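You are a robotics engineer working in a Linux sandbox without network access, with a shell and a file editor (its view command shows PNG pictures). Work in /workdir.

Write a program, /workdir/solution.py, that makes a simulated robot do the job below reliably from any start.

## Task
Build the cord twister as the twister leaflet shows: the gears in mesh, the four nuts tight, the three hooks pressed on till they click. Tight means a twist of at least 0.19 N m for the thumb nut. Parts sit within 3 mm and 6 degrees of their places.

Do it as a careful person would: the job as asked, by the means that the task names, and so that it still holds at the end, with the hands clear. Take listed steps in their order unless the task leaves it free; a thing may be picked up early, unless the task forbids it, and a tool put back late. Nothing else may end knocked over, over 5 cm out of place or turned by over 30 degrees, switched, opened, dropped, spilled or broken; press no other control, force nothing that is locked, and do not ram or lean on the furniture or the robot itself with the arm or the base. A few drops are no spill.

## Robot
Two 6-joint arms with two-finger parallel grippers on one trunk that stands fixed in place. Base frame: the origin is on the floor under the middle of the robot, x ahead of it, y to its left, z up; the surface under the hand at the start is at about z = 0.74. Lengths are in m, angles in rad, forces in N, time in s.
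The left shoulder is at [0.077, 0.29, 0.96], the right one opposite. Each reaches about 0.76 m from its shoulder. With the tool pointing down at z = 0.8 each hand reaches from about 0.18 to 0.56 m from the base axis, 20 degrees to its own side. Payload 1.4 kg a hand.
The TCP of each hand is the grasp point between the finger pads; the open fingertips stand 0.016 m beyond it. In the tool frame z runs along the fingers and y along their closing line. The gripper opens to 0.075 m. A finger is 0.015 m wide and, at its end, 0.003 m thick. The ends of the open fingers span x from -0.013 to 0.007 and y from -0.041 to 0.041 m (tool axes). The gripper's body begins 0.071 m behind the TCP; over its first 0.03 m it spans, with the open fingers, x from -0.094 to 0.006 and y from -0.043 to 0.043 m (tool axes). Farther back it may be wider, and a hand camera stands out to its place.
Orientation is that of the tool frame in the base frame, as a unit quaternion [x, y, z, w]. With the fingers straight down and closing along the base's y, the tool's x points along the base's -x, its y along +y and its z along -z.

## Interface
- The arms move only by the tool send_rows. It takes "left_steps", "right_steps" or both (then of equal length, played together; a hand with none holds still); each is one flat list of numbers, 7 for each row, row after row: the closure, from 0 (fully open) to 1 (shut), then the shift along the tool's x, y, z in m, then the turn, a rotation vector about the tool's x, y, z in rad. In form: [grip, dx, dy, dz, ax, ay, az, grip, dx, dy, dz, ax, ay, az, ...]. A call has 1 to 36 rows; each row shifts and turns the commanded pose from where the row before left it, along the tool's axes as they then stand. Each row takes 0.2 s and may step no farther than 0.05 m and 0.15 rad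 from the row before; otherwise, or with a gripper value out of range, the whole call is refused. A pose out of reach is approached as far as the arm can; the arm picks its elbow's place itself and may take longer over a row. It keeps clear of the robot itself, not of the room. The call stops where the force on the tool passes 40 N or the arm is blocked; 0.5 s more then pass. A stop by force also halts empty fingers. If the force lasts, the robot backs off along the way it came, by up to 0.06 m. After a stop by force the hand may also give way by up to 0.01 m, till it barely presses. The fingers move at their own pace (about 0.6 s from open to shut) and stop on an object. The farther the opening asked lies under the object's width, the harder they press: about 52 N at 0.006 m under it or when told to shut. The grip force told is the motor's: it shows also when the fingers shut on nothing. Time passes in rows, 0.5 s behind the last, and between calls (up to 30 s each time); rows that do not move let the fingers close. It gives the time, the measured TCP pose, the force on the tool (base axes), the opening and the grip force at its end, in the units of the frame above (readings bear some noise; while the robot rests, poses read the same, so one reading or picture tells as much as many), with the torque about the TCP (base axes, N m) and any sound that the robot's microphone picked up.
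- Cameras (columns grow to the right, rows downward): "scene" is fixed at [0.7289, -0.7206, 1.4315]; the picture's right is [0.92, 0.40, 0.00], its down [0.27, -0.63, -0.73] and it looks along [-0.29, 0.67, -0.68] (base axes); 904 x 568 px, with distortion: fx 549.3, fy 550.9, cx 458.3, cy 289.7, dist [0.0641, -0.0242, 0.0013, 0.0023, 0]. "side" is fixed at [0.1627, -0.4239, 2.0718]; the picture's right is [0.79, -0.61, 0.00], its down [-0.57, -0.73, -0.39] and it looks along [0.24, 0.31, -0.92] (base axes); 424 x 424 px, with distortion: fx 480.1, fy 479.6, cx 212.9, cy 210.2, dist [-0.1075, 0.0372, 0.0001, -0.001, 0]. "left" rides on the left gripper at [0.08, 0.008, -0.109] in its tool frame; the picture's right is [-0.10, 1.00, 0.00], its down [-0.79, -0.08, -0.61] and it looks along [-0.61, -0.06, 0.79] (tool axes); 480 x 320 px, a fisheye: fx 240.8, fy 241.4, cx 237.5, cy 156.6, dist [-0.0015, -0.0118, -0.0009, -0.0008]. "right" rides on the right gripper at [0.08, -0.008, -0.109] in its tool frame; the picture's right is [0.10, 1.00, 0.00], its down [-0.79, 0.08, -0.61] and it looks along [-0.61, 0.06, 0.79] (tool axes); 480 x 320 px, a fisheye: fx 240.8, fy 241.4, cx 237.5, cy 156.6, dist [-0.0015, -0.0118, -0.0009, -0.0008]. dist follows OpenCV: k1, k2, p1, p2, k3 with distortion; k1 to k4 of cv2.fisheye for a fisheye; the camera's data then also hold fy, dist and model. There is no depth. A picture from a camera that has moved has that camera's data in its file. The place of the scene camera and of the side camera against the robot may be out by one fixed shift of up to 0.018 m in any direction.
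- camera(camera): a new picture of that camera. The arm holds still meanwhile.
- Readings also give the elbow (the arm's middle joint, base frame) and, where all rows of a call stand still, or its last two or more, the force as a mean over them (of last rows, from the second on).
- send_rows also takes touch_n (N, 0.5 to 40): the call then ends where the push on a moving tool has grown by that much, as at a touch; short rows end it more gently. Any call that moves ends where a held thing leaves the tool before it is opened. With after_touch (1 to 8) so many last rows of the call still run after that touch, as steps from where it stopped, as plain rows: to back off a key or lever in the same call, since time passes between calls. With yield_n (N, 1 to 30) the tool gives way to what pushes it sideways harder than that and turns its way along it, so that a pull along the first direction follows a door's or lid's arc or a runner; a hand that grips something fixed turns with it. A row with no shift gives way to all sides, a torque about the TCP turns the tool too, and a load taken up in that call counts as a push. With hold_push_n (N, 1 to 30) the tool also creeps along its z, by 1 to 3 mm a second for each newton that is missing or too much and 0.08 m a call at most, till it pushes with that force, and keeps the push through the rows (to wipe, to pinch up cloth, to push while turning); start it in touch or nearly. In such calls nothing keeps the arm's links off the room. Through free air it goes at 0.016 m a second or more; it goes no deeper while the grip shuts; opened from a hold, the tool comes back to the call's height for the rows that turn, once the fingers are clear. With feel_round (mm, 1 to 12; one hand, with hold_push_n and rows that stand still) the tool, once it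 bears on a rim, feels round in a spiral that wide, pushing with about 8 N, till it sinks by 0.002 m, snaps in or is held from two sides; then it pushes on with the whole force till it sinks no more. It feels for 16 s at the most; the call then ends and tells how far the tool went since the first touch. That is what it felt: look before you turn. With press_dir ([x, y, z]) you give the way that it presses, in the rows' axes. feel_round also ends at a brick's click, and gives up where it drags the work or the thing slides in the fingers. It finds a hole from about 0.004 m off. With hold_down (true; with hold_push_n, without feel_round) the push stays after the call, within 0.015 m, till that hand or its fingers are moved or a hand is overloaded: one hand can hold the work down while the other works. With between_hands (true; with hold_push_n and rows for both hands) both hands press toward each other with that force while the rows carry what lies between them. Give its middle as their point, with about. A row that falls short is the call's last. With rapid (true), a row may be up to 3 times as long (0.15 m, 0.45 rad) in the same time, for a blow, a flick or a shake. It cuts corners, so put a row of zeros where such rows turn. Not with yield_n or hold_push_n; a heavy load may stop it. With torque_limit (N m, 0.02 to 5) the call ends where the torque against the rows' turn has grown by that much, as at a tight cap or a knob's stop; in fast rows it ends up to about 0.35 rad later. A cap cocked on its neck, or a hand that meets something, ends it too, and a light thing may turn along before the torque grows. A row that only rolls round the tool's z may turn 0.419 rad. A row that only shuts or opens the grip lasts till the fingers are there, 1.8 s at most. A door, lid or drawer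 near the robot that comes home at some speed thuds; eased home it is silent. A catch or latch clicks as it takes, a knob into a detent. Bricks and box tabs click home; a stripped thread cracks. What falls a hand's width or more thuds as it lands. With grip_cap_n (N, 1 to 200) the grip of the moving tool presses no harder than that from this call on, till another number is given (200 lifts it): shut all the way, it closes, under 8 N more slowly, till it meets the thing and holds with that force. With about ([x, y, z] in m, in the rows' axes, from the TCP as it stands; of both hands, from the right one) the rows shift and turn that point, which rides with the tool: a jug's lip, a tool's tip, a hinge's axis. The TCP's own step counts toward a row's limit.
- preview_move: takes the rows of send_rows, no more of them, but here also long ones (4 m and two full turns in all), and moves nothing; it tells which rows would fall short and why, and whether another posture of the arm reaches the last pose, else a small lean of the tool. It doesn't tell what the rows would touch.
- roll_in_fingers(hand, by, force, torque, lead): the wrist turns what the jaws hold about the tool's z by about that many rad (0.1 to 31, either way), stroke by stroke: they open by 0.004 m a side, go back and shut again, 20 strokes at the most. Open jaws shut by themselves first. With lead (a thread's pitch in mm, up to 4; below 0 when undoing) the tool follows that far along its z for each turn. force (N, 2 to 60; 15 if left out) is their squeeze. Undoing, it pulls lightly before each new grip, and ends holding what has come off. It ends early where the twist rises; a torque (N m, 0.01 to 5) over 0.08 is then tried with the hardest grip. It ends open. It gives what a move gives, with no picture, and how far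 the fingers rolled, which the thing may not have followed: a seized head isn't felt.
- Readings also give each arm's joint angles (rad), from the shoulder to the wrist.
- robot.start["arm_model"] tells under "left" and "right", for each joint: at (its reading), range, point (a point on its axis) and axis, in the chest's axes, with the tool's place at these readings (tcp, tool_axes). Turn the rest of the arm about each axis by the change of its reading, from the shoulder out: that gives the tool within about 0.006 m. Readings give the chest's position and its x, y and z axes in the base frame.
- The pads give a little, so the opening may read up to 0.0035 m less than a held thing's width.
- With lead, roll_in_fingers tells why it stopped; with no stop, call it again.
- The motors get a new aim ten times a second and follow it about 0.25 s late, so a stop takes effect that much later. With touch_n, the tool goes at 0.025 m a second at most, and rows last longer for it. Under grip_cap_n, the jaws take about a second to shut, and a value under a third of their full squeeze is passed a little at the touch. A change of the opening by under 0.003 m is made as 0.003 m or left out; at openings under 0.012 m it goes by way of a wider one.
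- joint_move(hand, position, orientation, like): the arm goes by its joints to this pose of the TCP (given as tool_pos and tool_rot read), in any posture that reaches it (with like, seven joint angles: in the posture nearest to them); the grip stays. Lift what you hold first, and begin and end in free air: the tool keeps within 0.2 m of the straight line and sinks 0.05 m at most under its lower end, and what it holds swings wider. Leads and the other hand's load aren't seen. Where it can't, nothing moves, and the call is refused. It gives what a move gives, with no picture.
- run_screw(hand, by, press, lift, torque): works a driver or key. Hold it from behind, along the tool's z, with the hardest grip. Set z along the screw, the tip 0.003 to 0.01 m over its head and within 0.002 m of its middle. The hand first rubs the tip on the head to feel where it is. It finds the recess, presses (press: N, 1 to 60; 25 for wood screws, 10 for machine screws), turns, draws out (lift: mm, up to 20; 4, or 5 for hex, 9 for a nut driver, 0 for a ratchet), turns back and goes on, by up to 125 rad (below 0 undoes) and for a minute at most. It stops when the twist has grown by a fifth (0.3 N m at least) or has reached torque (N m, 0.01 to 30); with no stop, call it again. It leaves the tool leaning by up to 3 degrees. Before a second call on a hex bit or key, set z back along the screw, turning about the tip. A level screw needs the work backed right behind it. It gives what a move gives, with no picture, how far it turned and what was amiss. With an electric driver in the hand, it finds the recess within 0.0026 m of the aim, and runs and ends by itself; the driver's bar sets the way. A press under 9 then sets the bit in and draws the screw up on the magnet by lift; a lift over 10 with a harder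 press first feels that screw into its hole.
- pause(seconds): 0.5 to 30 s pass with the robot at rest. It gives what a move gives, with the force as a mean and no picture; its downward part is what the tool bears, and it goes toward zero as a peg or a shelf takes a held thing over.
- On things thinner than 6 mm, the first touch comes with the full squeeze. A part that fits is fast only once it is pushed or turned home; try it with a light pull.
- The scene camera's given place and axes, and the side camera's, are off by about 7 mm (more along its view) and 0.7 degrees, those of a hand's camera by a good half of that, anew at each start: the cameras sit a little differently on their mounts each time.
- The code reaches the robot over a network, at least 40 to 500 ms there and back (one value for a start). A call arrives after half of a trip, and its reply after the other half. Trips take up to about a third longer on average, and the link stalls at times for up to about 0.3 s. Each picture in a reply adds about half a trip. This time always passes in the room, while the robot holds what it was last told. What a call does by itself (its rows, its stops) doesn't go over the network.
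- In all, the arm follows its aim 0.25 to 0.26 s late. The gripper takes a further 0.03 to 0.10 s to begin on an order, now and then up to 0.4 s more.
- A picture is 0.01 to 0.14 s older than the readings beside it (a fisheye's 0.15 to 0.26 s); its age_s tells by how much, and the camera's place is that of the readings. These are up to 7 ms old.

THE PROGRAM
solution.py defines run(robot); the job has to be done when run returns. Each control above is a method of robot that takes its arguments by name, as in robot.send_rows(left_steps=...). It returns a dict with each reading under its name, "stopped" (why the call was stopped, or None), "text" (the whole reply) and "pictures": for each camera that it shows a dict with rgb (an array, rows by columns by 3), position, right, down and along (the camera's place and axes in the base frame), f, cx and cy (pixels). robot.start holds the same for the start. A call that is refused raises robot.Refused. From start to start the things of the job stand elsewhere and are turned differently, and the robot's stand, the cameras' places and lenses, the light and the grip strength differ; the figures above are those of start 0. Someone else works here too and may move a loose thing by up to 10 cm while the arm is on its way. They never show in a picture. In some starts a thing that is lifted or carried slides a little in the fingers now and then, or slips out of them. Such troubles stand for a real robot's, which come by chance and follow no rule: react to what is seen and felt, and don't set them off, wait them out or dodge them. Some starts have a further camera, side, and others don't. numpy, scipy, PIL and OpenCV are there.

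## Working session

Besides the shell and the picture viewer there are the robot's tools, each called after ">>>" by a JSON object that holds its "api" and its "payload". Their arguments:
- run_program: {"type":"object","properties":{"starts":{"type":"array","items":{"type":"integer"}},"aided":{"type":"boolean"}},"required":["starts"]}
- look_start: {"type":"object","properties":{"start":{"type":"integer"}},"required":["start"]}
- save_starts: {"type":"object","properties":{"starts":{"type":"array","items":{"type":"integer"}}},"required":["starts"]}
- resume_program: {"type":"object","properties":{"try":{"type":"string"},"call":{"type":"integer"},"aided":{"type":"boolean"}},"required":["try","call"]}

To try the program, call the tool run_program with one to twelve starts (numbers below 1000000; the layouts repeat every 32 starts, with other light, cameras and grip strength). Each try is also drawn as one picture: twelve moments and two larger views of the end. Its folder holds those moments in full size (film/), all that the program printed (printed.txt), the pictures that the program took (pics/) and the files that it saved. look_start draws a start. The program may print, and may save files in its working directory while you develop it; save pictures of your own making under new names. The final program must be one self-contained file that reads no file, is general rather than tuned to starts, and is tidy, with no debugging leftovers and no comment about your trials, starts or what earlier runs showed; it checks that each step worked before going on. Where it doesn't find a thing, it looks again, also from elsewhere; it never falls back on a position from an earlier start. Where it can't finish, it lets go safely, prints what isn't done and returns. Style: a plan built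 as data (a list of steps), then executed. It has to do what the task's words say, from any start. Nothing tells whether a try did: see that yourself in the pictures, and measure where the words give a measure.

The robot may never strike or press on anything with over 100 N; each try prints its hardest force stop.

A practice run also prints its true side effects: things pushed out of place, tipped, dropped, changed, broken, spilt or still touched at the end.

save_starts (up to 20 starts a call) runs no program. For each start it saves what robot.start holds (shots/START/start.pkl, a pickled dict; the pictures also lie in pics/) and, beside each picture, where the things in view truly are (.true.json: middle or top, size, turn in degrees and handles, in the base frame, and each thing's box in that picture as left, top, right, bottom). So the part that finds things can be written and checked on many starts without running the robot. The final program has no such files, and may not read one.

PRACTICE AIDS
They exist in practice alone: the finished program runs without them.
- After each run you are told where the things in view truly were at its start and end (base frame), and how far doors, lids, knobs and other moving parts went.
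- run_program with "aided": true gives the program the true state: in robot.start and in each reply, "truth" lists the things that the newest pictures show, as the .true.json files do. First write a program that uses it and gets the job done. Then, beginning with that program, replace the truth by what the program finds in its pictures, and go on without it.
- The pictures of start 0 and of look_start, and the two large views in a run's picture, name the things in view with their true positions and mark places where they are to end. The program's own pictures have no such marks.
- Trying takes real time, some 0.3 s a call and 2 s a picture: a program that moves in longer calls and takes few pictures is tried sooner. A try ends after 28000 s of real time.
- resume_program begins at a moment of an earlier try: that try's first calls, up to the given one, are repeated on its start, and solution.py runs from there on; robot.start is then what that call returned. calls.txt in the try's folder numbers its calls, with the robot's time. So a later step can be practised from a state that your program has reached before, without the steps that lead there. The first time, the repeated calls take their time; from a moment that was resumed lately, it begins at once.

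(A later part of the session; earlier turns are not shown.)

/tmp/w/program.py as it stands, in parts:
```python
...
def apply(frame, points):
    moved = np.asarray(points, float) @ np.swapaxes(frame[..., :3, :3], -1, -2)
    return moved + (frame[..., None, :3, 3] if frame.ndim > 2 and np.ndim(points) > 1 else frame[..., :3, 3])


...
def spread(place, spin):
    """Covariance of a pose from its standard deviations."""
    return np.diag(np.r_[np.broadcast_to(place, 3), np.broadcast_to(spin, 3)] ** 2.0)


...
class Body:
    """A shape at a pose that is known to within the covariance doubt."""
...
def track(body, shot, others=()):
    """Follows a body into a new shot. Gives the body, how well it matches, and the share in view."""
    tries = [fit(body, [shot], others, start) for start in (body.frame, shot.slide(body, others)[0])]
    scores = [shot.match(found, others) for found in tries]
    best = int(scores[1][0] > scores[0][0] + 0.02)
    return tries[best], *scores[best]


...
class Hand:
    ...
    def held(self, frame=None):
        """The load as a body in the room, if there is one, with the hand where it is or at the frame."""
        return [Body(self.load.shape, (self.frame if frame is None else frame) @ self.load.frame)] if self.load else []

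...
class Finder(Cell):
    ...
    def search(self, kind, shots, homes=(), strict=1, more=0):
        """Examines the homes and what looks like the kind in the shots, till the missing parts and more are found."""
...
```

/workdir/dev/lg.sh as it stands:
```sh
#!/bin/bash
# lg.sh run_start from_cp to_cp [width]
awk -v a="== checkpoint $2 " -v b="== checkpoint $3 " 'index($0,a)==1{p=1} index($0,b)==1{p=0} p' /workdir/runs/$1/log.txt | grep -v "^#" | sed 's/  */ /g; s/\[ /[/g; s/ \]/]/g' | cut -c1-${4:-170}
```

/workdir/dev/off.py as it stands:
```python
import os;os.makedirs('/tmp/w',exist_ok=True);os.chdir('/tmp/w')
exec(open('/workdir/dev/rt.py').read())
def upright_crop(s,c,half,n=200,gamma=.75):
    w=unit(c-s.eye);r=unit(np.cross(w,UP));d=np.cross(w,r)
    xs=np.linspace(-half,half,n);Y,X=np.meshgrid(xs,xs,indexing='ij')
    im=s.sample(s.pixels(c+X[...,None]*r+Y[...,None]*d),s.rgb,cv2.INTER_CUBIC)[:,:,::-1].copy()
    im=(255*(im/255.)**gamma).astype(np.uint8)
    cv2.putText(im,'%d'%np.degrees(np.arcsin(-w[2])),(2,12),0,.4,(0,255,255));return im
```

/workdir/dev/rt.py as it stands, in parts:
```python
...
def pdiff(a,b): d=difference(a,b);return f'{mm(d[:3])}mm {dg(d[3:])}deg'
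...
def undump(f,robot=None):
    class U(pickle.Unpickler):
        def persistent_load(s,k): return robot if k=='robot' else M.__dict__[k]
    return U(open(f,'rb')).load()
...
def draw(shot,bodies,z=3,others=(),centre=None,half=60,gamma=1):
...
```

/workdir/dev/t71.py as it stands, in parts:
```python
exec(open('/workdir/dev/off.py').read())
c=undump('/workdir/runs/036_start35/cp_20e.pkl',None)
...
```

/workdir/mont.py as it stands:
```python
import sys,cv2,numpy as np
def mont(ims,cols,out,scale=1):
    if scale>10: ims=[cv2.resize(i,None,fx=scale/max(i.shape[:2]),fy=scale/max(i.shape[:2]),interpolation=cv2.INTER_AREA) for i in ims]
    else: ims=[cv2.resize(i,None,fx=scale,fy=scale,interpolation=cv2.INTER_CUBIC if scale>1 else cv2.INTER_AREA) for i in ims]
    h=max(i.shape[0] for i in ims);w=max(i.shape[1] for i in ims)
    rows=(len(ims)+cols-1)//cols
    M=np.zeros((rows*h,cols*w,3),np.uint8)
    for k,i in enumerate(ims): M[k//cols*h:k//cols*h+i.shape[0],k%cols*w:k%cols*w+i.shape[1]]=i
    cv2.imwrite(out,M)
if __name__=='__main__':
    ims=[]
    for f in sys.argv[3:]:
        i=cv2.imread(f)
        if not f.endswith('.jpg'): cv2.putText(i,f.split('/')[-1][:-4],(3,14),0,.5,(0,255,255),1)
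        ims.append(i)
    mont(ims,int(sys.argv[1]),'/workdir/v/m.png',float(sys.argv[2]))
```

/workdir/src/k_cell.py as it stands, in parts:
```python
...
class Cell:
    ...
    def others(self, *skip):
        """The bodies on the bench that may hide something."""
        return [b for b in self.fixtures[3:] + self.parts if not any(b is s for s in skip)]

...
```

View /workdir/v/m.png

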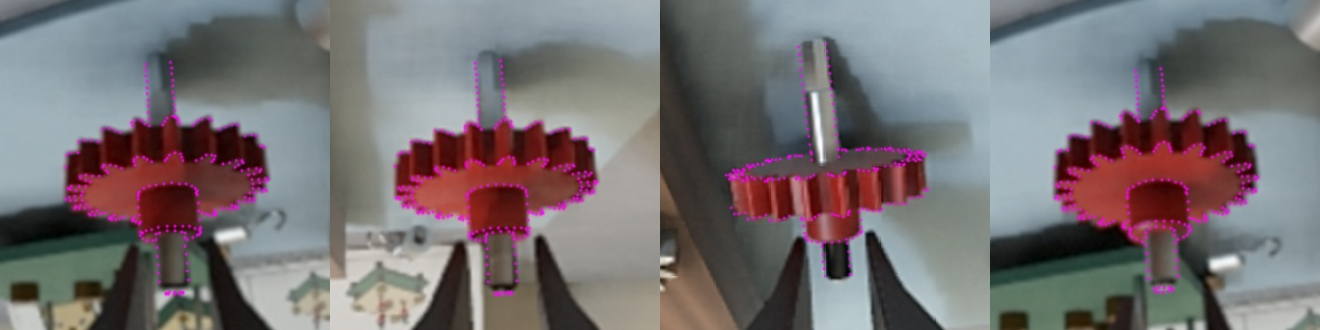

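```bash
cd /workdir && sed -n 183,200p runs/038_start56/log.txt | cut -c1-170; echo; sed -n 316,330p runs/038_start60/log.txt | cut -c1-170; echo; grep -h "grip_cap_n': 200" runs/03[4568]_start*/log.txt | grep -oE "w=[0-9.]+ g=[0-9.]+" | awk -F'[= ]' '{k=int($2/3)*3; n[k]++; if($4<25) l[k]++} END{for(k in n) print k, n[k], l[k]+0}' | sort -n
```

```text
#157 t=317.5 send_rows l 3 {'grip_cap_n': 7} p=[449.  344.1 820. ] F=[0.7, 0.1, 0.4] T=[0.01, -0.01, -0.03] w=7.4 g=6.3 
#158 t=318.7 send_rows l 3 {'grip_cap_n': 200} p=[449.  344.1 820. ] F=[-0.8, 0.1, -0.4] T=[-0.03, -0.03, 0.03] w=7.4 g=6.7 
#159 t=320.8 send_rows l 8  p=[446.7 342.9 853.2] F=[0.8, 0.1, -1.2] T=[0.0, -0.01, 0.0] w=7.4 g=5.8 
#160 camera left
  INSPECT ov35 sc 0.69 sh 0.93 moved [ 0.1 -0.1 -0.1]mm [-0.2  0.5 -0.2]deg at [47.5 -0.1 55.5] tilt 0.9 TRUE [-4.  3.  1.] tilt 1 yaw -42.0
  PLAN hook at [721.  98. 749.] spots 0 0.0s -> None
  PLAN hook at [721.  98. 749.] spots 0 0.0s -> None
  PUSH hook at [128.  39. -29.] 1s left gap 0.0074 tilt 57.0 q [-12.  76.  44.   4. -12. -52.] by [  0. 120.   0.] rod 47.0
#161 t=326.4 send_rows l 16  p=[722.4  88.1 840.2] F=[-2.1, 1.2, -0.2] T=[0.03, 0.0, 0.03] w=7.4 g=6.4 
#162 camera left
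  INSPECT ov36 sc 0.56 sh 0.93 moved [-0.   0.  -0.1]mm [ 0.2 -0.1  0.2]deg at [47.5 -0.1 55.4] tilt 46.7 TRUE [-3.  5. -1.] tilt 46 yaw -23.0
    track37 HOOK sc 0.57 sh 1.00 moved [-0.2  0.9  1.7]mm [0.4 0.2 1.1]deg sd [1.5 0.4 1.1] at [736.7 111.1 750.3]
#163 t=329.2 send_rows l 7  p=[722.8  88.6 804.2] F=[-0.1, -0.2, 0.2] T=[0.03, 0.04, 0.0] w=7.4 g=6.1 
#164 t=335.6 send_rows l 29  p=[722.4 215.7 803. ] F=[1.7, -0.2, -0.7] T=[-0.01, -0.01, -0.02] w=7.4 g=5.9 
#165 t=337.7 send_rows l 8  p=[721.8 211.7 835.6] F=[0.4, -0.5, -0.8] T=[0.01, -0.02, 0.01] w=7.4 g=6.2 
#166 t=339.8 send_rows l 7  p=[717.5 239.8 872. ] F=[1.5, 0.7, -0.2] T=[0.03, 0.0, 0.0] w=7.4 g=6.4 
#167 camera left
#168 t=345.7 send_rows l 25  p=[685.3 217.1 854.3] F=[2.1, 0.8, -0.8] T=[0.0, 0.0, 0.0] w=7.4 g=5.5 

#250 t=609.0 send_rows l 3 {'grip_cap_n': 7} p=[422.9 203.  797.2] F=[1.4, 0.7, 1.1] T=[0.01, -0.01, 0.01] w=7.2 g=10.2 
#251 t=610.4 send_rows l 3 {'grip_cap_n': 200} p=[422.9 203.  797.2] F=[1.4, -0.7, -0.2] T=[0.02, 0.01, -0.03] w=7.2 g=9.9 
#252 t=612.7 send_rows l 8  p=[422.5 202.8 831.2] F=[-0.6, 0.0, -1.3] T=[0.0, -0.03, 0.01] w=7.2 g=10.5 
#253 camera left
  INSPECT ov62 sc 0.45 sh 0.94 moved [0.8 0.3 0.3]mm [-0.9 -0.2 -0.7]deg at [47.8  0.3 55.8] tilt 54.1 TRUE [4. 2. 1.] tilt 55 yaw -59.0
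#254 t=617.8 send_rows l 18  p=[586.8 114.5 881.8] F=[-0.6, -0.4, 1.5] T=[0.0, 0.01, -0.02] w=7.2 g=10.0 
#255 camera left
  INSPECT ov63 sc 0.62 sh 0.93 moved [ 0.   0.1 -0.1]mm [-0.6  0.1 -0.2]deg at [47.8  0.5 55.7] tilt 0.2 TRUE [2. 1. 0.] tilt 1 yaw -152.0
  SIGHT [ 0.  -0.3 -0.3]mm [ 0.1 -0.3 -0.1]deg [0.3 0.2 0.2]
#256 t=619.6 send_rows l 3  p=[587.4 113.9 879.6] F=[-0.7, 1.0, -1.0] T=[-0.04, 0.01, -0.02] w=7.2 g=9.7 
  LINED [-0.5  0.4 44. ]mm [0.2 0.7 0.1]deg
#257 t=621.0 send_rows l 3  p=[586.8 112.9 878.3] F=[-0.1, 0.1, -0.5] T=[-0.02, 0.02, 0.01] w=7.2 g=9.9 
#258 t=622.3 send_rows l 3  p=[587.6 112.9 874.8] F=[-0.4, 0.9, 0.8] T=[0.02, 0.01, 0.02] w=7.2 g=9.8 
#259 t=623.7 send_rows l 3  p=[588.8 113.8 872.1] F=[-1.6, 1.6, -0.4] T=[-0.03, 0.0, -0.01] w=7.2 g=10.2 
#260 t=625.0 send_rows l 3  p=[589.4 113.1 871.1] F=[-0.2, -0.2, -0.2] T=[-0.01, 0.0, 0.0] w=7.2 g=10.3 

0 3 1
6 109 43
12 132 10
15 114 0
18 26 1
21 131 0
33 3 3
36 36 36
39 13 13
48 1 1
51 37 0
```

```bash
cd /workdir && for s in 56 51 59 47 62 33 35 60; do echo "== $s"; dev/lg.sh 038_start$s 3 4e 175 | grep -E "PLAN|TAP|ENTER|SLID|!!!|WATCH" | head -12; done
```

```text
== 56
 PLAN drive gear at [458. 351. 771.] spots 0 0.4s -> left cost 0.4 w 54 tilt -9>45 final True to [593. 60. 756.]
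 TAP drive gear IN free [-1. 0.7 0.1] [-0.1 -0.5 -0.1] end [0. -0.8 -6.9] tilt 45
 ENTER True [0. -0.8 -5.4]mm [-0.3 -0.5 -0.2]deg F [0.7 0.1 0.1]
 SLID False [4.3 0.1 17.4]mm [0.6 -1.9 0.2]deg rest 0.0
 WATCH True 0.1s dist 294.0 elev 32.0 apart 88.0
 TAP drive gear IN free [0.8 -0.5 -0.5] [-0.1 -0.2 0.1] end [-0.1 -0.9 -6.1] tilt 53
 ENTER True [-0.1 -0.9 -4.6]mm [-0. -0.2 -0.]deg F [-0.6 0.9 0.]
 SLID False [7.3 1.1 16.1]mm [1.4 -3.3 1.5]deg rest 0.0
!!! set the drive gear in: the drive gear sits askew in the fingers
 PLAN drive gear at [465. 352. 771.] spots 0 0.4s -> left cost 0.5 w 54 tilt -9>45 final True to [593. 60. 756.]
 TAP drive gear blocked free [3.3 -2.2 -0.9] [0.2 -0.6 -0.1] end [3.3 -2.2 -0.9] tilt 45
 ENTER False [6.3 -4.5 0.1]mm [-0.6 -1.3 -0.5]deg F [0. -0.2 5.1]
== 51
 PLAN drive gear at [467. 405. 771.] spots 0 0.7s -> left cost 0.5 w 54 tilt -4>50 final True to [587. 114. 756.]
 TAP drive gear IN free [-0.4 0.3 -1.] [0.5 0.4 0.1] end [-1.1 -0.4 -7.5] tilt 50
 ENTER True [-1.1 -0.4 -6.]mm [0.5 0.6 -0.]deg F [-0.1 0. 0.4]
 SLID False [1. -5.2 17.5]mm [-3.3 0.2 -1.1]deg rest 0.0
 WATCH True 0.1s dist 233.0 elev 31.0 apart 107.0
 TAP drive gear IN free [-0.1 0.7 0.9] [0.3 0.1 0.1] end [-0.5 -1.1 -8.4] tilt 61
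 ENTER True [-0.5 -1.1 -6.9]mm [0.1 0.1 0.]deg F [-0.1 -0.3 -0.3]
 SLID True [-0.5 -0.3 -0.2]mm [-0.7 0.6 0.2]deg rest 0.0
== 59
 PLAN drive gear at [447. -258. 772.] spots 0 0.4s -> right cost 0.4 w 54 tilt -9>45 final True to [593. 18. 756.]
 TAP drive gear blocked free [-0.2 -0.2 0.] [-0. -0.1 0.1] end [2.7 1.6 -3.8] tilt 46
 ENTER False [9.5 4.5 -2.9]mm [0.8 -2.4 -0.3]deg F [-1.3 -0.7 4.9]
 WATCH True 0.1s dist 240.0 elev 21.0 apart 83.0
 TAP drive gear blocked free [-0.4 -0. -0.5] [-0.4 0.8 -0.] end [3.4 1.6 -3.1] tilt 45
 ENTER False [8.4 4.3 -1.9]mm [0.6 -1.3 -0.2]deg F [-1.7 -1.5 5.1]
 TAP drive gear blocked free [-0.1 0.5 1.4] [-0. 0.4 0.] end [3.3 2. -3.7] tilt 46
 ENTER False [7.7 2.9 -2.4]mm [0.9 -1.5 -0.3]deg F [0.5 -0.2 4.7]
 TAP drive gear blocked free [-0.4 0.1 -0.] [0.1 0.4 0.2] end [3.2 2.2 -3.6] tilt 46
 ENTER False [9.1 4.1 -2.3]mm [1.1 -2. -0.3]deg F [-0.9 0.3 4.4]
 TAP drive gear blocked free [0.4 -0. 0.3] [-0. 0. 0.1] end [2.4 1.9 -3.8] tilt 46
 ENTER True [8.4 6.4 -7.]mm [1.3 -2.3 -0.2]deg F [0.3 -0.4 0.4]
== 47
 PLAN drive gear at [427. 108. 772.] spots 0 0.7s -> left cost 0.4 w 54 tilt -9>45 final True to [592. 110. 756.]
 TAP drive gear blocked free [2.4 -1.1 -0.6] [-0.5 -0.5 0.3] end [2.4 -1.1 -0.6] tilt 46
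 ENTER False [7.9 -2.8 0.9]mm [-0.8 -1.6 0.4]deg F [0.6 -0.4 3.7]
 WATCH True 0.1s dist 266.0 elev 29.0 apart 83.0
 TAP drive gear blocked free [0.4 -0.3 -0.7] [0.1 0.2 -0.3] end [2.2 -0.8 -1.3] tilt 46
 ENTER False [7. -1.8 -0.2]mm [-0.5 -1.6 -0.3]deg F [-1.5 0.3 4.2]
 TAP drive gear IN free [0.4 0. -0.] [0.2 -0. -0.5] end [0.8 0.5 -6.6] tilt 46
 ENTER True [0.8 0.5 -5.1]mm [0.1 -0.2 -0.2]deg F [0. -0.1 0.3]
 SLID True [-0.4 0.4 -0.2]mm [-0. -0.5 -0.4]deg rest 0.0
== 62
 PLAN drive gear at [494. 20. 771.] spots 0 0.2s -> left cost 0.7 w 7 tilt 21>75 final True to [636. 69. 756.]
 TAP drive gear blocked free [-0.3 0.5 2.1] [0.2 0.3 -0.3] end [3. -0.7 -3.] tilt 77
 ENTER False [6.6 -2.8 -1.7]mm [-1.1 -2.2 0.1]deg F [0. -1. 3.2]
 WATCH True 0.1s dist 265.0 elev 26.0 apart 95.0
 TAP drive gear IN free [-0.6 0. -0.] [0.1 0.5 0.2] end [0.4 0.3 -7.5] tilt 75
 ENTER True [0.4 0.3 -6.]mm [0.1 0.3 0.2]deg F [-1.5 1.3 0.2]
 SLID True [3.1 1.3 -0.]mm [0.2 -1. 1.3]deg rest 0.0
== 33
 PLAN drive gear at [449. -188. 771.] spots 0 0.5s -> right cost 0.4 w 54 tilt -4>50 final True to [598. 67. 756.]
 TAP drive gear blocked free [3. 1.6 0.1] [0.5 -0.9 0.] end [3. 1.6 0.1] tilt 52
 ENTER False [6.1 2.9 1.3]mm [0.9 -1.3 -0.]deg F [0.6 0.2 3.]
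 WATCH True 0.1s dist 235.0 elev 29.0 apart 115.0
 TAP drive gear IN free [-0.7 -0.1 0.7] [-0.3 -0.2 0.1] end [0.2 -0.2 -7.1] tilt 51
 ENTER True [0.2 -0.2 -5.6]mm [-0.3 -0.1 -0.]deg F [-0.1 -0.4 -0.5]
 SLID True [-1.5 2. 0.7]mm [0.1 0.2 0.3]deg rest 0.0
== 35
 PLAN drive gear at [416. 55. 771.] spots 0 0.8s -> left cost 0.5 w 54 tilt -4>50 final True to [588. 117. 756.]
 TAP drive gear blocked free [1.8 -1.5 -0.5] [0.1 -0.5 -0.1] end [1.8 -1.5 -0.5] tilt 51
 ENTER False [5.7 -4.2 0.5]mm [-0.7 -1.8 -0.5]deg F [-0.7 -0.5 3.8]
 WATCH True 0.1s dist 236.0 elev 31.0 apart 109.0
 TAP drive gear blocked free [0.1 -0.1 -0.6] [0.2 -0. 0.4] end [-0.6 -0.8 -2.5] tilt 52
 ENTER True [-1.6 0.5 -5.6]mm [-0.1 0.3 0.1]deg F [0.9 0.5 -0.5]
 SLID True [-1.1 0.2 0.8]mm [-0.6 -0.5 -0.]deg rest 0.0
== 60
 PLAN drive gear at [407. 178. 771.] spots 0 0.8s -> left cost 0.4 w 7 tilt -9>45 final True to [588. 115. 756.]
 TAP drive gear IN free [1.1 -0.4 0.1] [0.2 0.5 -0.1] end [-0.6 0.7 -8.] tilt 45
 ENTER True [-0.6 0.7 -6.5]mm [0.4 0.6 -0.]deg F [-1.2 0.3 -0.2]
 SLID True [1.9 0.8 0.7]mm [0.1 0.3 0.]deg rest 0.0
```

```bash
cd /workdir && cat > dev/t72.py <<'EOF'
import glob,re,collections
S=collections.defaultdict(list)
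for f in sorted(glob.glob('/workdir/runs/03[4568]_start*/log.txt')):
    cur=None;plans=[];L=open(f).read().split('\n');g=None
    for i,l in enumerate(L):
        m=re.search(r'PLAN (drive gear|small gear) .*w (\d+) tilt (\S+) final True',l)
        if m: plans.append(m.groups())
        m=re.search(r"grip_cap_n': 200.*w=(\S+) g=(\S+)",l)
        if m: w,g=map(float,m.groups());cur=None
        m=re.search(r'TAP (drive gear|small gear) .*tilt (\S+)',l)
        if m:
            if cur is None: cur=[f.split('/')[-2][1:3]+'_'+f.split('start')[1][:2],m[2],0,0];S[m[1],round(w/8)*8,g>25].append(cur)
            cur[2]+=1
        if 'SLID False' in l and cur: cur[3]+=1
for k,v in sorted(S.items()):
    print(k,len(v),'taps',collections.Counter(c[2] for c in v).most_common(),'slidfail',sum(c[3] for c in v))
    if k[0][0]=='d': print('    ',' '.join(f'{c[0]}:t{c[1]}x{c[2]}' for c in v))
EOF
python dev/t72.py; grep -B1 -hE "grip_cap_n': 200.*w=1[2-9]\.[0-9] g=([0-9]|1[0-9])\.[0-9] " runs/03[4568]_start*/log.txt | cut -c1-150 | sed 's/p=\[.*T=\[[^]]*\]//' | head -36
```

```text
('drive gear', 8, False) 2 taps [(3, 1), (1, 1)] slidfail 2
     35_52:t50x3 38_60:t45x1
('drive gear', 8, True) 5 taps [(1, 2), (2, 2), (12, 1)] slidfail 13
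     34_39:t70x12 34_39:t45x1 35_57:t72x2 36_43:t23x1 38_62:t77x2
('drive gear', 56, True) 36 taps [(1, 26), (2, 7), (3, 1), (14, 1), (7, 1)] slidfail 6
     34_32:t36x1 34_42:t30x1 34_44:t21x1 34_45:t20x1 34_46:t20x1 34_49:t30x1 34_58:t36x1 35_36:t25x1 35_40:t20x1 35_43:t45x1 35_44:t20x1 35_48:t10x1 35_49:t41x1 35_58:t35x1 35_61:t35x1 35_63:t34x1 36_33:t34x1 36_34:t10x1 36_35:t30x1 36_44:t20x1 36_47:t25x1 36_51:t50x2 36_51:t45x1 36_53:t25x1 36_56:t31x2 36_60:t25x1 36_61:t35x1 38_33:t52x2 38_35:t51x2 38_47:t46x3 38_51:t50x2 38_56:t45x2 38_56:t45x2 38_59:t46x14 38_59:t51x7 38_61:t35x1
('small gear', 8, False) 37 taps [(1, 32), (2, 5)] slidfail 1
('small gear', 8, True) 53 taps [(1, 47), (2, 5), (3, 1)] slidfail 0
!!! tighten nut 2: the fingers closed to 0 mm on the nut
#893 t=1512.0 send_rows r 1 {'grip_cap_n': 200}  w=14.0 g=0.2 
--
!!! tighten nut 4: the left hand was stopped: stopped in row 13 (left hand): the held thing left the tool; the commanded pose is now the measured one
#938 t=1609.6 send_rows l 1 {'grip_cap_n': 200}  w=14.0 g=0.0 
--
!!! tighten nut 1: the fingers closed to 0 mm on the nut
#642 t=1124.2 send_rows l 1 {'grip_cap_n': 200}  w=14.0 g=0.0 
--
!!! press hook 3 on: no hand can bring a hook to its place
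#1224 t=2308.8 send_rows l 1 {'grip_cap_n': 200}  w=13.9 g=0.1 
--
  PLAN hook at [698. 261. 756.] spots 0 0.0s -> None
#257 t=652.6 send_rows l 1 {'grip_cap_n': 200}  w=14.0 g=0.0 
--
#220 t=546.4 send_rows l 8   w=18.2 g=0.1 
#221 t=547.6 send_rows r 1 {'grip_cap_n': 200}  w=14.1 g=0.1 
--
  IDENT ov[123, 124] hook at [719. 370. 747.] asked [734. 384. 748.] sc 0.68 tilt 90.0 head 13.0 2.8s TRUE [ 3. -8.  1.] tilt 90 yaw 102.0
#414 t=1058.1 send_rows l 1 {'grip_cap_n': 200}  w=14.1 g=0.2 
--
#237 t=585.8 send_rows l 8   w=17.7 g=0.0 
#238 t=587.0 send_rows r 1 {'grip_cap_n': 200}  w=14.1 g=0.1 
--
  IDENT ov[61, 62] hook at [470. 194. 757.] asked [447. 180. 756.] sc 0.60 tilt 92.0 head -2.0 4.7s TRUE [-5. -0. -1.] tilt 90 yaw -91.0
#190 t=466.4 send_rows l 1 {'grip_cap_n': 200}  w=14.0 g=0.0 
--
#250 t=666.7 send_rows l 8   w=18.5 g=0.0 
#251 t=668.0 send_rows r 1 {'grip_cap_n': 200}  w=13.9 g=0.1 
```

```bash
cd /workdir && dev/lg.sh 038_start59 3 4e 175 | grep -E "INSPECT|SIGHT|TAP|CROSS|LINED" | head -22
```

```text
 INSPECT ov131 sc 0.53 sh 0.96 moved [1.4 0.1 0.9]mm [0.2 -0.1 0.]deg at [30.3 0.1 38.4] tilt 55.1 TRUE [-6. -1. -1.] tilt 55 yaw -128.0
 INSPECT ov132 sc 0.55 sh 0.96 moved [0.1 -0. -0.2]mm [-0. 0. -0.1]deg at [30.4 0. 38.2] tilt 0.7 TRUE [-8. -1. 1.] tilt 1 yaw -44.0
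 SIGHT [0. 0. 0.]mm [0. 0. -0.]deg [1.5 1.5 1.5]
 LINED [0.1 0.4 44.8]mm [-0.1 0.1 -0.1]deg
 TAP drive gear blocked free [-0.2 -0.2 0.] [-0. -0.1 0.1] end [2.7 1.6 -3.8] tilt 46
 INSPECT ov133 sc 0.56 sh 0.96 moved [0.2 -0. -0.]mm [0.2 0.3 0.2]deg at [30.6 -0. 38.2] tilt 0.3 TRUE [-8. -0. 1.] tilt 0 yaw -44.0
 SIGHT [0. 0. 0.]mm [0. 0. -0.]deg [1.5 1.5 1.5]
 CROSS
 SIGHT [0.7 1.5 -1.2]mm [-0.1 -0. -0.1]deg [0.1 0.5 0.3]
 INSPECT ov134 sc 0.48 sh 0.38 moved [2.8 -0.2 -4.4]mm [0.5 -0.4 0.]deg at [33.4 -0.2 33.8] tilt 1.0 TRUE [-4. -2. 2.] tilt 0 yaw -44.0
 INSPECT ov135 sc 0.55 sh 0.95 moved [0.1 -0.3 -0.]mm [-0.5 0.9 -0.3]deg at [33.5 -0.5 33.8] tilt 1.1 TRUE [-4. 0. -0.] tilt 1 yaw -44.0
 SIGHT [0. 0. 0.]mm [0. 0. -0.]deg [1.5 1.5 1.5]
 CROSS
 SIGHT [0.7 1.4 -1.2]mm [-0.2 -0. -0.1]deg [0.1 0.5 0.3]
 INSPECT ov136 sc 0.50 sh 0.38 moved [1. 0.2 -0.7]mm [0.4 -0.5 -0.]deg at [34.4 -0.3 33.1] tilt 0.8 TRUE [-4. -2. 2.] tilt 1 yaw -44.0
 LINED [-0.8 -0.2 44.9]mm [-0.3 0.7 0.]deg
 TAP drive gear blocked free [-0.4 -0. -0.5] [-0.4 0.8 -0.] end [3.4 1.6 -3.1] tilt 45
 INSPECT ov137 sc 0.52 sh 0.95 moved [-0.2 -0.2 -0.3]mm [-0.4 0.8 0.1]deg at [34.2 -0.5 32.9] tilt 1.7 TRUE [-3. 1. -1.] tilt 1 yaw -44.0
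 SIGHT [0. 0. 0.]mm [0. 0. -0.]deg [1.5 1.5 1.5]
 CROSS
 SIGHT [0.3 1.2 -1.]mm [-0.1 -0.1 -0.1]deg [0.1 0.5 0.3]
 INSPECT ov138 sc 0.53 sh 0.38 moved [0.5 0.3 0.5]mm [0.4 -0.5 -0.1]deg at [34.8 -0.1 33.3] tilt 1.2 TRUE [-4. -1. 2.] tilt 1 yaw -44.0
```

```bash
cd /workdir && cat > dev/t73.py <<'EOF'
exec(open('/workdir/dev/off.py').read())
import glob
ims=[]
for f in sys.argv[1:]:
    c,side,seat,base,shot=undump('/workdir/runs/'+f)
    n=int(f[-7:-4]);load,kind,own,others,T=undump('/workdir/runs/'+f.replace('cc/','ins/')[:-7]+f'{n-1:03d}.pkl')
    h=[h for h in c.hands if h.side==side][0]
    for s in (own,shot):
        g=Body(BASE,c.base.frame,spread(1.5*MM,.3*DEG));held=h.held()
        b,sc,sh=track(g,s,c.others(c.base)+held);print(f,sc,sh,pdiff(b.frame,g.frame))
        ims.append(cv2.resize(draw(s,[b]+held,3,c.others(c.base),centre=apply(c.base.frame,[0,0,.02]),half=110,gamma=.75),(520,520)))
cv2.imwrite('/workdir/v/m.png',np.hstack(ims))
EOF
python dev/t73.py 038_start59/cc/136.pkl
```

```text
038_start59/cc/136.pkl 0.8756348108823442 0.7545045045045045 [ 5.4 -3.5 -2.2]mm [-0.   0.7 -0. ]deg
038_start59/cc/136.pkl 0.8948181374545519 0.8707482993197279 [ 0.7  1.4 -1.2]mm [-0.2 -0.  -0.1]deg
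```

View /workdir/v/m.png

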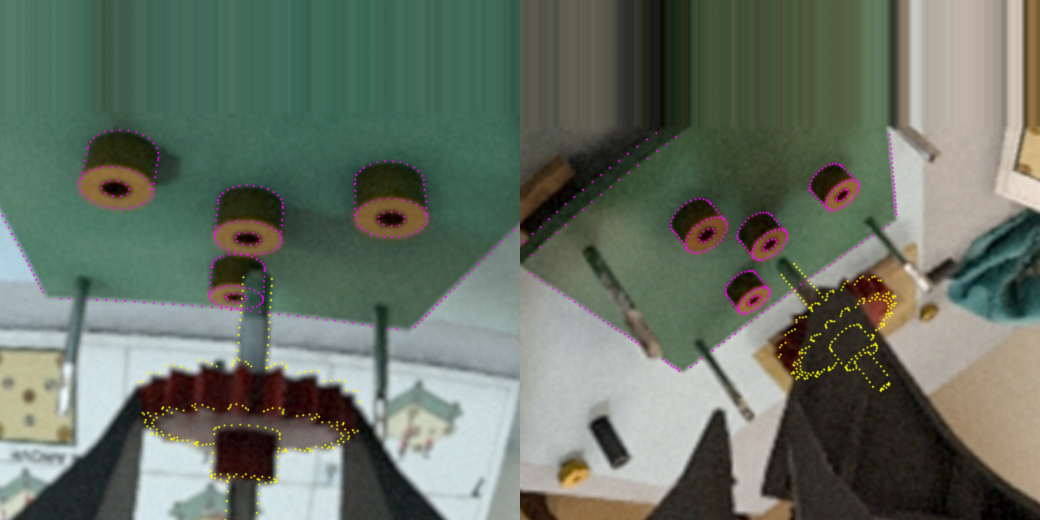

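```bash
cd /workdir && cat > dev/t74.py <<'EOF'
import glob,re,collections,numpy as np
allv=[]
for f in sorted(glob.glob('/workdir/runs/03[4568]_start*/log.txt')):
    step='';z=collections.Counter();v=[]
    for l in open(f):
        if l.startswith('== check'): step=' '.join(l.split()[5:8])
        m=re.search(r'SIGHT \[(.*?)\]mm .* \[(.*?)\]$',l.strip())
        if m:
            d=np.array(m[1].split(),float)
            if m[2].split()==['1.5']*3: z[step]+=1
            else: v.append(np.linalg.norm(d))
    allv+=v
    if z: print(f.split('/')[-2],len(v),np.round(np.percentile(v,[50,90]),1) if v else '',dict(z))
print(np.percentile(allv,[50,75,90,97,99]))
EOF
python dev/t74.py; cat src/h_calibrate.py; grep -n "def track" -A62 src/e_vision.py
```

```text
034_start45 51 [1.4 2.3] {'press hook 2': 1}
035_start40 78 [1.6 2.6] {'slide spacer 3': 1}
035_start57 58 [1.9 3.4] {'set nut 2': 1}
036_start34 48 [1.8 3. ] {'put the cover': 1}
036_start43 74 [1.7 3.9] {'press hook 2': 1}
036_start44 52 [1.4 2.5] {'press hook 2': 2}
036_start47 56 [1.8 2.9] {'press hook 1': 1}
036_start56 53 [1.5 2.9] {'put the cover': 1}
038_start59 24 [1.3 3.2] {'set the drive': 21}
[1.6673332  2.30434372 2.87332547 3.58145216 3.9408121 ]

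# ---------------------------------------------------------------- calibration

def find_base(shot):
    """The base as this shot alone places it, found by its brown bushes on green; None if it is not seen."""
    red, green, blue = np.moveaxis(shot.image, -1, 0)
    brown = ((red - green) / (red + green + blue + 20) > 0.05) & (red > 1.3 * blue)
    plate = (green > 1.08 * red) & (green > 0.92 * blue)
    count, labels, stats, centres = cv2.connectedComponentsWithStats(brown.astype(np.uint8))
    spots = []
    for k in range(1, count):
        if 12 < stats[k, 4] < 1500:
            inner, outer = (cv2.dilate(np.uint8(labels == k), np.ones((n, n), np.uint8)) for n in (5, 9))
            if plate[outer > inner].mean() > 0.4:
                spots.append(centres[k])
    if len(spots) < 4:
        return None
    spots = shot.on_level(spots, PLATE_LEVEL + 8 * MM)
    found = []
    for centre in spots:
        arms = spots[np.argsort(np.linalg.norm(spots - centre, axis=1))[1:4]] - centre
        star = np.mean(np.exp(3j * heading(arms)))
        if abs(star) > 0.8 and np.all(abs(np.linalg.norm(arms, axis=1) - SHAFT_CIRCLE * MM) < 10 * MM):
            for yaw in np.angle(star) / 3 + np.radians([0, 120, 240]):
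                guess = pose(about("z", yaw), [*centre[:2], PLATE_LEVEL])
                rough = Body(BASE, guess, spread(10 * MM, 3 * DEG))
                body = fit(rough, [shot], sigmas=(5, 4, 3, 2, 1.5, 1, 1))
                found.append((shot.match(body)[0], body))
    score, body = max(found, key=lambda entry: entry[0], default=(0, None))
    return body if score > 0.3 else None


def calibrate(hands, views, base):
    """Finds the joint offsets, the camera mounts and the base's pose that agree with all views of the base.

    views holds, for each hand, pairs of a shot and the base's pose and doubt as that shot placed it.
    """
    mounts = [find_mount(hand, [shot for shot, _ in seen]) for hand, seen in zip(hands, views)]
    records = []
    for hand, seen in zip(hands, views):
        for shot, body in seen:
            hand.place_shot(shot)
            doubt = body.doubt + spread(0.5 * MM, 0.12 * DEG)
            records.append((hand, hand.arm.joints(shot.reading), inverse(shot.frame) @ body.frame,
                            np.linalg.cholesky(np.linalg.inv(doubt)).T))

    def adopt(x):
        for hand, (mount, _), own in zip(hands, mounts, x[4:].reshape(2, 15)):
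            hand.offsets, hand.stand, hand.mount = own[:6], own[6:9], nudged(mount, own[9:])
        return nudged(base.frame, [*x[:3], 0, 0, x[3]])

    def view_misses(x):
        frame = adopt(x)
        return np.array([weight @ difference(hand.frame_at(joints) @ hand.mount @ seen, frame)
                         for hand, joints, seen, weight in records])

    arm_doubt = np.diag(np.r_[np.radians([0.6, 0.8, 0.8, 2.5, 2.5, 2.5]), 8 * MM, 2 * MM, 1 * MM] ** 2)
    known = np.linalg.inv(block_diag(np.diag(np.r_[0.1, 0.1, 0.3 * MM, 1] ** 2),
                                     arm_doubt, mounts[0][1], arm_doubt, mounts[1][1]))
    x = np.zeros(len(known))
    for scale in (100, 30, 10, 5, 4, 4):
        misses, slopes = jacobian(view_misses, x)
        weights = 1 / (1 + (misses ** 2).sum(1) / scale ** 2)
        x = x - np.linalg.solve(known + np.einsum("v,vij,vik->jk", weights, slopes, slopes),
                                known @ x + np.einsum("v,vij,vi->j", weights, slopes, misses))
    return Body(BASE, adopt(x), spread(0.7 * MM, 0.15 * DEG)), np.linalg.norm(view_misses(x), axis=1)


def consensus(bases):
    """The upright pose that most sightings of the base agree on."""
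    frames = np.array([body.frame for body in bases])
    yaws = heading(frames[:, :3, 0])
    yaw = yaws[abs(wrap(yaws[:, None] - yaws)).sum(1).argmin()]
    alike = abs(wrap(yaws - yaw)) < 10 * DEG
    place = [*np.median(frames[alike, :2, 3], 0), PLATE_LEVEL]
    return Body(BASE, pose(about("z", yaw + np.median(wrap(yaws[alike] - yaw))), place))
191:def track(body, shot, others=()):
192-    """Follows a body into a new shot. Gives the body, how well it matches, and the share in view."""
193-    tries = [fit(body, [shot], others, start) for start in (body.frame, shot.slide(body, others)[0])]
194-    scores = [shot.match(found, others) for found in tries]
195-    best = int(scores[1][0] > scores[0][0] + 0.02)
196-    return tries[best], *scores[best]
197-
```

```bash
cd /workdir && for s in 33 56 60 59 62 47 35; do echo "== $s"; dev/lg.sh 038_start$s 2 3 200 | grep -E "PUSH|!!!|PLAN drive" | sed -E 's/ q \[[^]]*\]//; s/gap //; s/PUSH //; s/tilt /t/' | cut -c1-110; done
```

```text
== 33
 thumb nut at [120. -36. -23.] 2s None
 PLAN drive gear at [567. 304. 771.] spots 3 0.9s -> left cost 3.0 w 7 t21>5 final False to [398. 85. 762.]
!!! fetch the parts from behind the base: the fingers closed to 15 mm on the drive gear
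 thumb nut at [120. -36. -23.] 2s None
 PLAN drive gear at [568. 302. 771.] spots 3 1.3s -> left cost 3.4 w 7 t51>35 final False to [398. 85. 762.]
 PLAN drive gear at [415. 69. 771.] spots 3 0.5s -> right cost 0.8 w 7 t-4>50 final True to [598. 67. 828.]
 thumb nut at [120. -36. -23.] 3s right 0.0073 t66.0 by [-38. -65. 0.] rod 16.0
 hook at [53. 328. -29.] 1s left 0.075 t69.0 by [-74. 74. 0.] rod None
 hook at [104. 180. -21.] 3s left 0.075 t45.0 by [0. 30. 0.] rod None
 thumb nut at [60. -78. -19.] 4s None
 hook at [26. 357. -29.] 0s left 0 t45.0 by [-53. 53. 0.] rod None
 hook at [101. 194. -22.] 2s None
== 56
 hook at [128. 39. -29.] 2s left 0 t57.0 by [-3. 10. 0.] rod None
 PLAN drive gear at [456. 343. 783.] spots 3 0.6s -> left cost -0.0 w 7 t45>45 final True to [593. 60. 828.]
 hook at [128. 39. -29.] 1s left 0.0074 t57.0 by [0. 120. 0.] rod 47.0
 hook at [135. 145. -29.] 0s left 0.0074 t69.0 by [30. 52. 0.] rod 46.0
 hook at [148. 193. -29.] 2s left 0.0074 t51.0 by [21. 21. 0.] rod 44.0
 hook at [163. 212. -29.] 2s left 0.0074 t69.0 by [-23. 87. 0.] rod 31.0
 hook at [140. 278. -29.] 1s left 0.0074 t51.0 by [0. 75. 0.] rod 36.0
 hook at [154. 283. -29.] 1s left 0.0072 t51.0 by [-52. 91. 0.] rod 27.0
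 hook at [153. 336. -29.] 1s left 0.0074 t51.0 by [-104. 60. 0.] rod 52.0
== 60
 hook at [102. 270. -22.] 0s left 0 t48.0 by [-104. 60. 0.] rod None
 hook at [95. -53. -22.] 3s left 0.075 t45.0 by [-3. -10. 0.] rod None
 PLAN drive gear at [468. 438. 775.] spots 3 0.5s -> left cost -0.0 w 7 t45>45 final True to [588. 115. 828.]
 hook at [95. -53. -22.] 4s left 0.0066 t45.0 by [-0. -20. 0.] rod 9.0
 hook at [100. -55. -21.] 4s left 0.0066 t54.0 by [-5. -19. 0.] rod 54.0
 hook at [95. -70. -22.] 1s left 0.0066 t54.0 by [-53. -53. 0.] rod 13.0
 hook at [51. -111. -21.] 2s right 0 t42.0 by [-120. 0. 0.] rod None
== 59
 thumb nut at [129. -229. -31.] 1s right 0 t39.0 by [16. -58. 0.] rod None
 spacer at [150. -62. -30.] 1s None
 PLAN drive gear at [377. 159. 775.] spots 2 0.4s -> right cost -0.0 w 7 t45>45 final True to [593. 18. 828.]
 spacer at [150. -62. -30.] 0s right 0.0067 t63.0 by [-0. -120. 0.] rod 59.0
 hook at [114. 193. -21.] 1s left 0.075 t51.0 by [-116. 31. 0.] rod None
 hook at [131. 49. -19.] 1s left 0.075 t60.0 by [31. 116. 0.] rod None
 thumb nut at [142. -228. -26.] 1s right 0.0067 t60.0 by [-0. -105. 0.] rod 24.0
 spacer at [150. -187. -30.] 1s right 0.0067 t54.0 by [-0. -105. 0.] rod 54.0
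 hook at [127. 59. -25.] 1s right 0.0067 t57.0 by [10. 17. 0.] rod 63.0
 thumb nut at [153. -326. -26.] 1s right 0.0067 t54.0 by [-60. -104. 0.] rod 37.0
 hook at [131. 73. -29.] 1s left 0.075 t60.0 by [23. 87. 0.] rod None
 hook at [157. 97. -30.] 0s left 0.075 t63.0 by [27. 101. 0.] rod None
 hook at [162. 125. -29.] 0s left 0.075 t69.0 by [0. 105. 0.] rod None
 hook at [161. 155. -30.] 1s left 0.075 t60.0 by [0. 120. 0.] rod None
 hook at [146. 195. -29.] 0s left 0.075 t51.0 by [0. 120. 0.] rod None
 hook at [144. 274. -29.] 0s left 0 t51.0 by [0. 90. 0.] rod None
== 62
 spacer at [116. -48. -12.] 2s None
 PLAN drive gear at [518. 122. 772.] spots 3 0.6s -> left cost 2.5 w 7 t11>65 final True to [636. 69. 828.]
 spacer at [116. -48. -12.] 2s left 0.0066 t66.0 by [-23. -39. 0.] rod 33.0
 spacer at [104. -70. -22.] 2s left 0.0066 t54.0 by [-10. -17. 0.] rod 71.0
 spacer at [104. -69. -22.] 1s left 0.0066 t60.0 by [-3. -10. 0.] rod 63.0
 spacer at [119. -85. -22.] 1s left 0.0066 t66.0 by [-5. -19. 0.] rod 43.0
 spacer at [110. -93. -22.] 1s left 0.0066 t66.0 by [-23. -39. 0.] rod 43.0
 spacer at [82. -131. -22.] 0s right 0 t57.0 by [-120. 0. 0.] rod None
== 47
 hook at [120. 182. -22.] 3s left 0 t33.0 by [0. 60. 0.] rod None
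 hook at [137. 55. -29.] 0s left 0.075 t57.0 by [0. 90. 0.] rod None
 hook at [132. 124. -29.] 1s left 0.075 t48.0 by [38. 65. 0.] rod None
 hook at [160. 159. -30.] 0s left 0.075 t63.0 by [0. 75. 0.] rod None
 hook at [152. 220. -30.] 2s left 0.075 t54.0 by [5. 19. 0.] rod None
 PLAN drive gear at [501. 368. 783.] spots 3 0.6s -> left cost -0.1 w 7 t45>45 final True to [592. 110. 828.]
!!! fetch the parts from behind the base: the fingers closed to 0 mm on the drive gear
 hook at [152. 220. -30.] 2s left 0.075 t54.0 by [5. 19. 0.] rod None
 PLAN drive gear at [520. 395. 772.] spots 3 0.6s -> left cost 1.7 w 7 t6>60 final True to [592. 110. 828.]
 hook at [152. 220. -30.] 1s left 0.0065 t66.0 by [0. 90. 0.] rod 12.0
== 35
 thumb nut at [103. -43. -23.] 3s left 0.075 t54.0 by [-0. -30. 0.] rod None
 PLAN drive gear at [637. 402. 783.] spots 3 0.6s -> left cost -0.1 w 7 t45>45 final True to [588. 117. 828.]
 thumb nut at [103. -43. -23.] 2s left 0.007 t51.0 by [-16. -58. 0.] rod 11.0
 thumb nut at [90. -95. -23.] 1s right 0 t54.0 by [-101. -27. 0.] rod None
 thumb nut at [79. -93. -23.] 1s left 0.0074 t51.0 by [-87. -23. 0.] rod 19.0
```

```bash
cd /workdir && dev/lg.sh 038_start33 2 3 200 | grep -E "IDENT|PUSH|PLAN thumb" | cut -c1-170 | uniq | tail -12; sed -n 1,400p src/j_find.py | grep -n "def \|^class "
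```

```text
 PLAN thumb nut at [659. -11. 759.] spots 0 0.2s -> None
 PUSH thumb nut at [60. -78. -19.] 4s None
 PLAN thumb nut at [659. -11. 759.] spots 0 0.1s -> None
 PLAN thumb nut at [659. -11. 759.] spots 0 0.2s -> None
 PUSH hook at [26. 357. -29.] 0s left gap 0 tilt 45.0 q [-2. 75. 51. 25. 33. 55.] by [-53. 53. 0.] rod None
 IDENT ov[66, 67] hook at [579. 463. 748.] asked [570. 477. 748.] sc 0.71 tilt 93.0 head -56.0 2.6s TRUE [-6. -9. 1.] tilt 90 yaw 32.0
 PLAN thumb nut at [659. -11. 759.] spots 0 0.1s -> None
 PLAN thumb nut at [659. -11. 759.] spots 0 0.2s -> None
 PUSH hook at [101. 194. -22.] 2s None
 PLAN thumb nut at [659. -11. 759.] spots 0 0.1s -> None
 PLAN thumb nut at [659. -11. 759.] spots 0 0.2s -> None
 IDENT ov[69, 70] drive gear at [449. -188. 768.] asked [452. -185. 778.] sc 0.65 tilt 54.0 head 20.0 3.7s TRUE [-7. -0. 2.] tilt 55 yaw 35.0
8:def tones(rgb):
15:def blurred(image, sigma):
19:def bench_level(base, points):
25:class Chart:
31:    def __init__(self, base, shots, screens, height):
50:    def measure(tone, seen):
51:        def mean(values, sigma):
61:    def places(self, kind):
72:    def cloth(self):
87:def find_leaflet(base, shots):
93:    def best(frames, edge, inward):
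108:def attitudes(tilt, fineness=22):
114:def colour_fits(kind, shot, body):
125:def sheen(shot, hook):
135:def follow(kind, body, shots, others):
149:def likeliest(fits, shots, others):
154:def red_outlines(place, level, shots, others):
168:    def covering(frame):
187:def identify(kind, place, level, shots, others):
193:    def rough(frame):
196:    def tried(frame, flaw, count):
```

```bash
cd /workdir && dev/lg.sh 038_start33 2 3 200 | grep -E "IDENT.*nut" | cut -c1-170; sed -n 105,220p src/j_find.py
```

```text
 IDENT ov[49, 50] thumb nut at [665. -12. 763.] asked [680. -33. 756.] sc 0.53 tilt 86.0 head 90.0 3.3s TRUE [43. 17. -8.] tilt 0 yaw 164.0
 IDENT ov[51, 52, 53] thumb nut at [659. -11. 759.] asked [665. -12. 756.] sc 0.58 tilt 41.0 head 91.0 4.7s TRUE [49. 16. -4.] tilt 0 yaw 164.0
    return Body(LEAFLET, best(along, sides, -np.sign(sides) * [0, 1, 0]))


def attitudes(tilt, fineness=22):
    """Rotations that give a part's axis the tilt (in degrees), with headings all round."""
    count = 1 + int(fineness * abs(np.sin(tilt * DEG)))
    return about("z", np.arange(count) * 2 * np.pi / count) @ about("y", tilt * DEG)


def colour_fits(kind, shot, body):
    """Whether the picture has the kind's colour where the body is."""
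    inner = apply(body.frame, 0.3 * body.shape.middle + 0.7 * body.shape.skin)
    around = body.middle + ring_marks(0, 0, 0, body.shape.radius + 8 * MM, 4 * MM)[:, :3]
    light, yellow, red = np.moveaxis(tones(shot.sample(shot.pixels(inner)))
                                     - np.median(tones(shot.sample(shot.pixels(around))), 0), -1, 0)
    share = {"red": red > 0.1, "yellow": (yellow > 0.05) & (red < 2 * yellow), "dark": light < -0.5,
             "detail": (np.hypot(yellow, red) < 0.1) & (light > -0.9)}[kind.colour].mean()
    return share > 0.4


def sheen(shot, hook):
    """By how much the brightness of the hook's barrel changes more round it than along it, as that of bare metal does."""
    facing = heading(apply(inverse(hook.frame), shot.eye))
    angle, z = np.meshgrid(facing + np.arcsin(np.linspace(-0.8, 0.8, 11)), np.linspace(3, 14, 6))
    points = apply(hook.frame, np.dstack([8.7 * np.cos(angle), 8.7 * np.sin(angle), z]) * MM)
    light = tones(shot.sample(shot.pixels(points)))[..., 0]
    profile = np.median(light, 0)
    return np.median(abs(np.diff(profile))) - abs(light - profile).mean()


def follow(kind, body, shots, others):
    """The body after matching it in the shots, which may disagree a little, and how well it fits them."""
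    for shot in shots + shots:
        body = track(Body(body.shape, body.frame, body.doubt + spread(3 * MM, 1 * DEG)), shot, others)[0]
    body = Body(body.shape, body.frame, spread(3 * MM, 0.5 * DEG))
    bodies, scores, shares = map(np.array, zip(*[track(body, shot, others) for shot in shots]))
    if kind is STRAND_HOOK and body.frame[2, 2] < 0.99:
        scores += 2.5 * np.clip(max(map(sheen, shots, bodies)) - 0.035, -0.04, 0.02)
    core = apply(body.frame, kind.core)[None]
    clashes = any(other.distance(core)[0] < 3 * MM for other in others if isinstance(other, Part) or other.shape is RACK)
    likely = not clashes and any(colour_fits(kind, shot, body) for shot in shots)
    return body, likely * scores @ shares / max(shares.sum(), 0.55 * len(shots))


def likeliest(fits, shots, others):
    """Of pairs of a body and how well it fits the shots, the best; the more of it is in view, the better."""
    return max(fits, key=lambda fit: fit[1] * sum(len(shot.outline(fit[0], others)[0]) for shot in shots) ** 0.25)


def red_outlines(place, level, shots, others):
    """Frames of the drive gear on the level whose outline is most like the red patch near the place."""
    frames = [[laid_on(DRIVE_GEAR, axes, np.r_[place[:2], level]) for axes in attitudes(tilt, 60)]
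              for tilt in DRIVE.tilts + DRIVE.leans]
    views = []
    for shot in shots:
        across = about("z", heading(place - shot.eye))[:, 1]
        offsets = np.stack(grid(*[np.arange(-54, 55, 3) * MM] * 2), -1)
        points = place + offsets @ [across, np.cross(across, unit(place - shot.eye))]
        points = points[shot.shows(points, [body for body in others if body.shape is not MAT])]
        red = tones(shot.sample(shot.pixels(points)))[:, 2] > 0.24 if len(points) else []
        if np.sum(red) > 10:
            views.append((shot, 2 * points - shot.eye, red))

    def covering(frame):
        overlap, shifts = 0, [np.zeros(3)] * (not views)
        for shot, behind, red in views:
            shifts.append(np.zeros(3))
            for _ in range(3):
                covered = Body(DRIVE_DISC, shifted(frame, shifts[-1])).hides(shot.eye, behind)
                if covered.any():
                    seen, due = shot.on_level(shot.pixels([behind[red].mean(0), behind[covered].mean(0)]), place[2])
                    shifts[-1] = shifts[-1] + seen - due
            overlap += (red & covered).sum() / (red | covered).sum()
        return overlap, shifted(frame, np.mean(shifts, 0))

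    peaks = []
    for ring in frames:
        found = [covering(frame) for frame in ring]
        peaks += [found[k] for k in range(len(ring)) if found[k][0] >= max(found[k - 1][0], found[k + 1 - len(ring)][0])]
    return [frame for _, frame in sorted(peaks, key=lambda peak: -peak[0])[:5]]


def identify(kind, place, level, shots, others):
    """The pose of a part of the kind that rests on the level near the place, and how well it fits the shots."""
    shape = kind.shape
    doubt = spread(np.array([1, 1, 0.3]) * np.clip(0.3 * shape.radius, 6 * MM, 12 * MM), 7 * DEG)
    others = [b for b in others if b.distance(place[None], 0.15)[0] < 0.15]

    def rough(frame):
        return sum(shot.slide(Body(shape, frame, doubt), others)[1] for shot in shots)

    def tried(frame, flaw, count):
        fits = [follow(kind, Body(shape, twisted, doubt), shots, others)
                for twisted in sorted(frame @ twists, key=rough, reverse=True)[:count]]
        return [(body, score - flaw) for body, score in fits]

    steps = {0: 1, 1: 60 if kind is LID else 8}.get(kind.teeth, 3)
    twists = pose(about("z", np.arange(steps) * 2 * np.pi / max(kind.teeth, 1) / steps))
    if kind is DRIVE:
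        fits = [found for frame in red_outlines(place, level, shots, others) for found in tried(frame, -0.06, 2)]
        return likeliest(fits, shots, others)
    guesses = []
    for tilt in kind.tilts + kind.leans:
        frames = [laid_on(shape, axes, np.r_[place[:2], level]) for axes in attitudes(tilt)]
        if kind is STRAND_HOOK:
            frames += [shifted(frame, (place - apply(frame, kind.core)) * [1, 1, 0]) for frame in frames]
        flaw = 0.04 * (tilt in kind.leans)
        scores = np.array([rough(frame) for frame in frames]) - 2 * flaw
        guesses += [(score + (score == scores.max() and not flaw), frame, flaw) for score, frame in zip(scores, frames)]
    guesses = sorted(guesses, key=lambda guess: -guess[0])[:10]
    fits = [found for _, frame, flaw in guesses for found in tried(frame, flaw, max(1, 6 // len(guesses)))]
    best = likeliest(fits, shots, others)[0].frame
    if not kind.meshes:
        fits += tried(best, 0, 2) + tried(best @ pose(FLIPPED, 2 * kind.core), 0, 3)
    return likeliest(fits, shots, others)
```

```bash
cd /workdir && python mont.py 5 260 runs/038_start33/ov/04[9].jpg runs/038_start33/ov/05[0123].jpg | tail -1
```

```text
(no output)
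```

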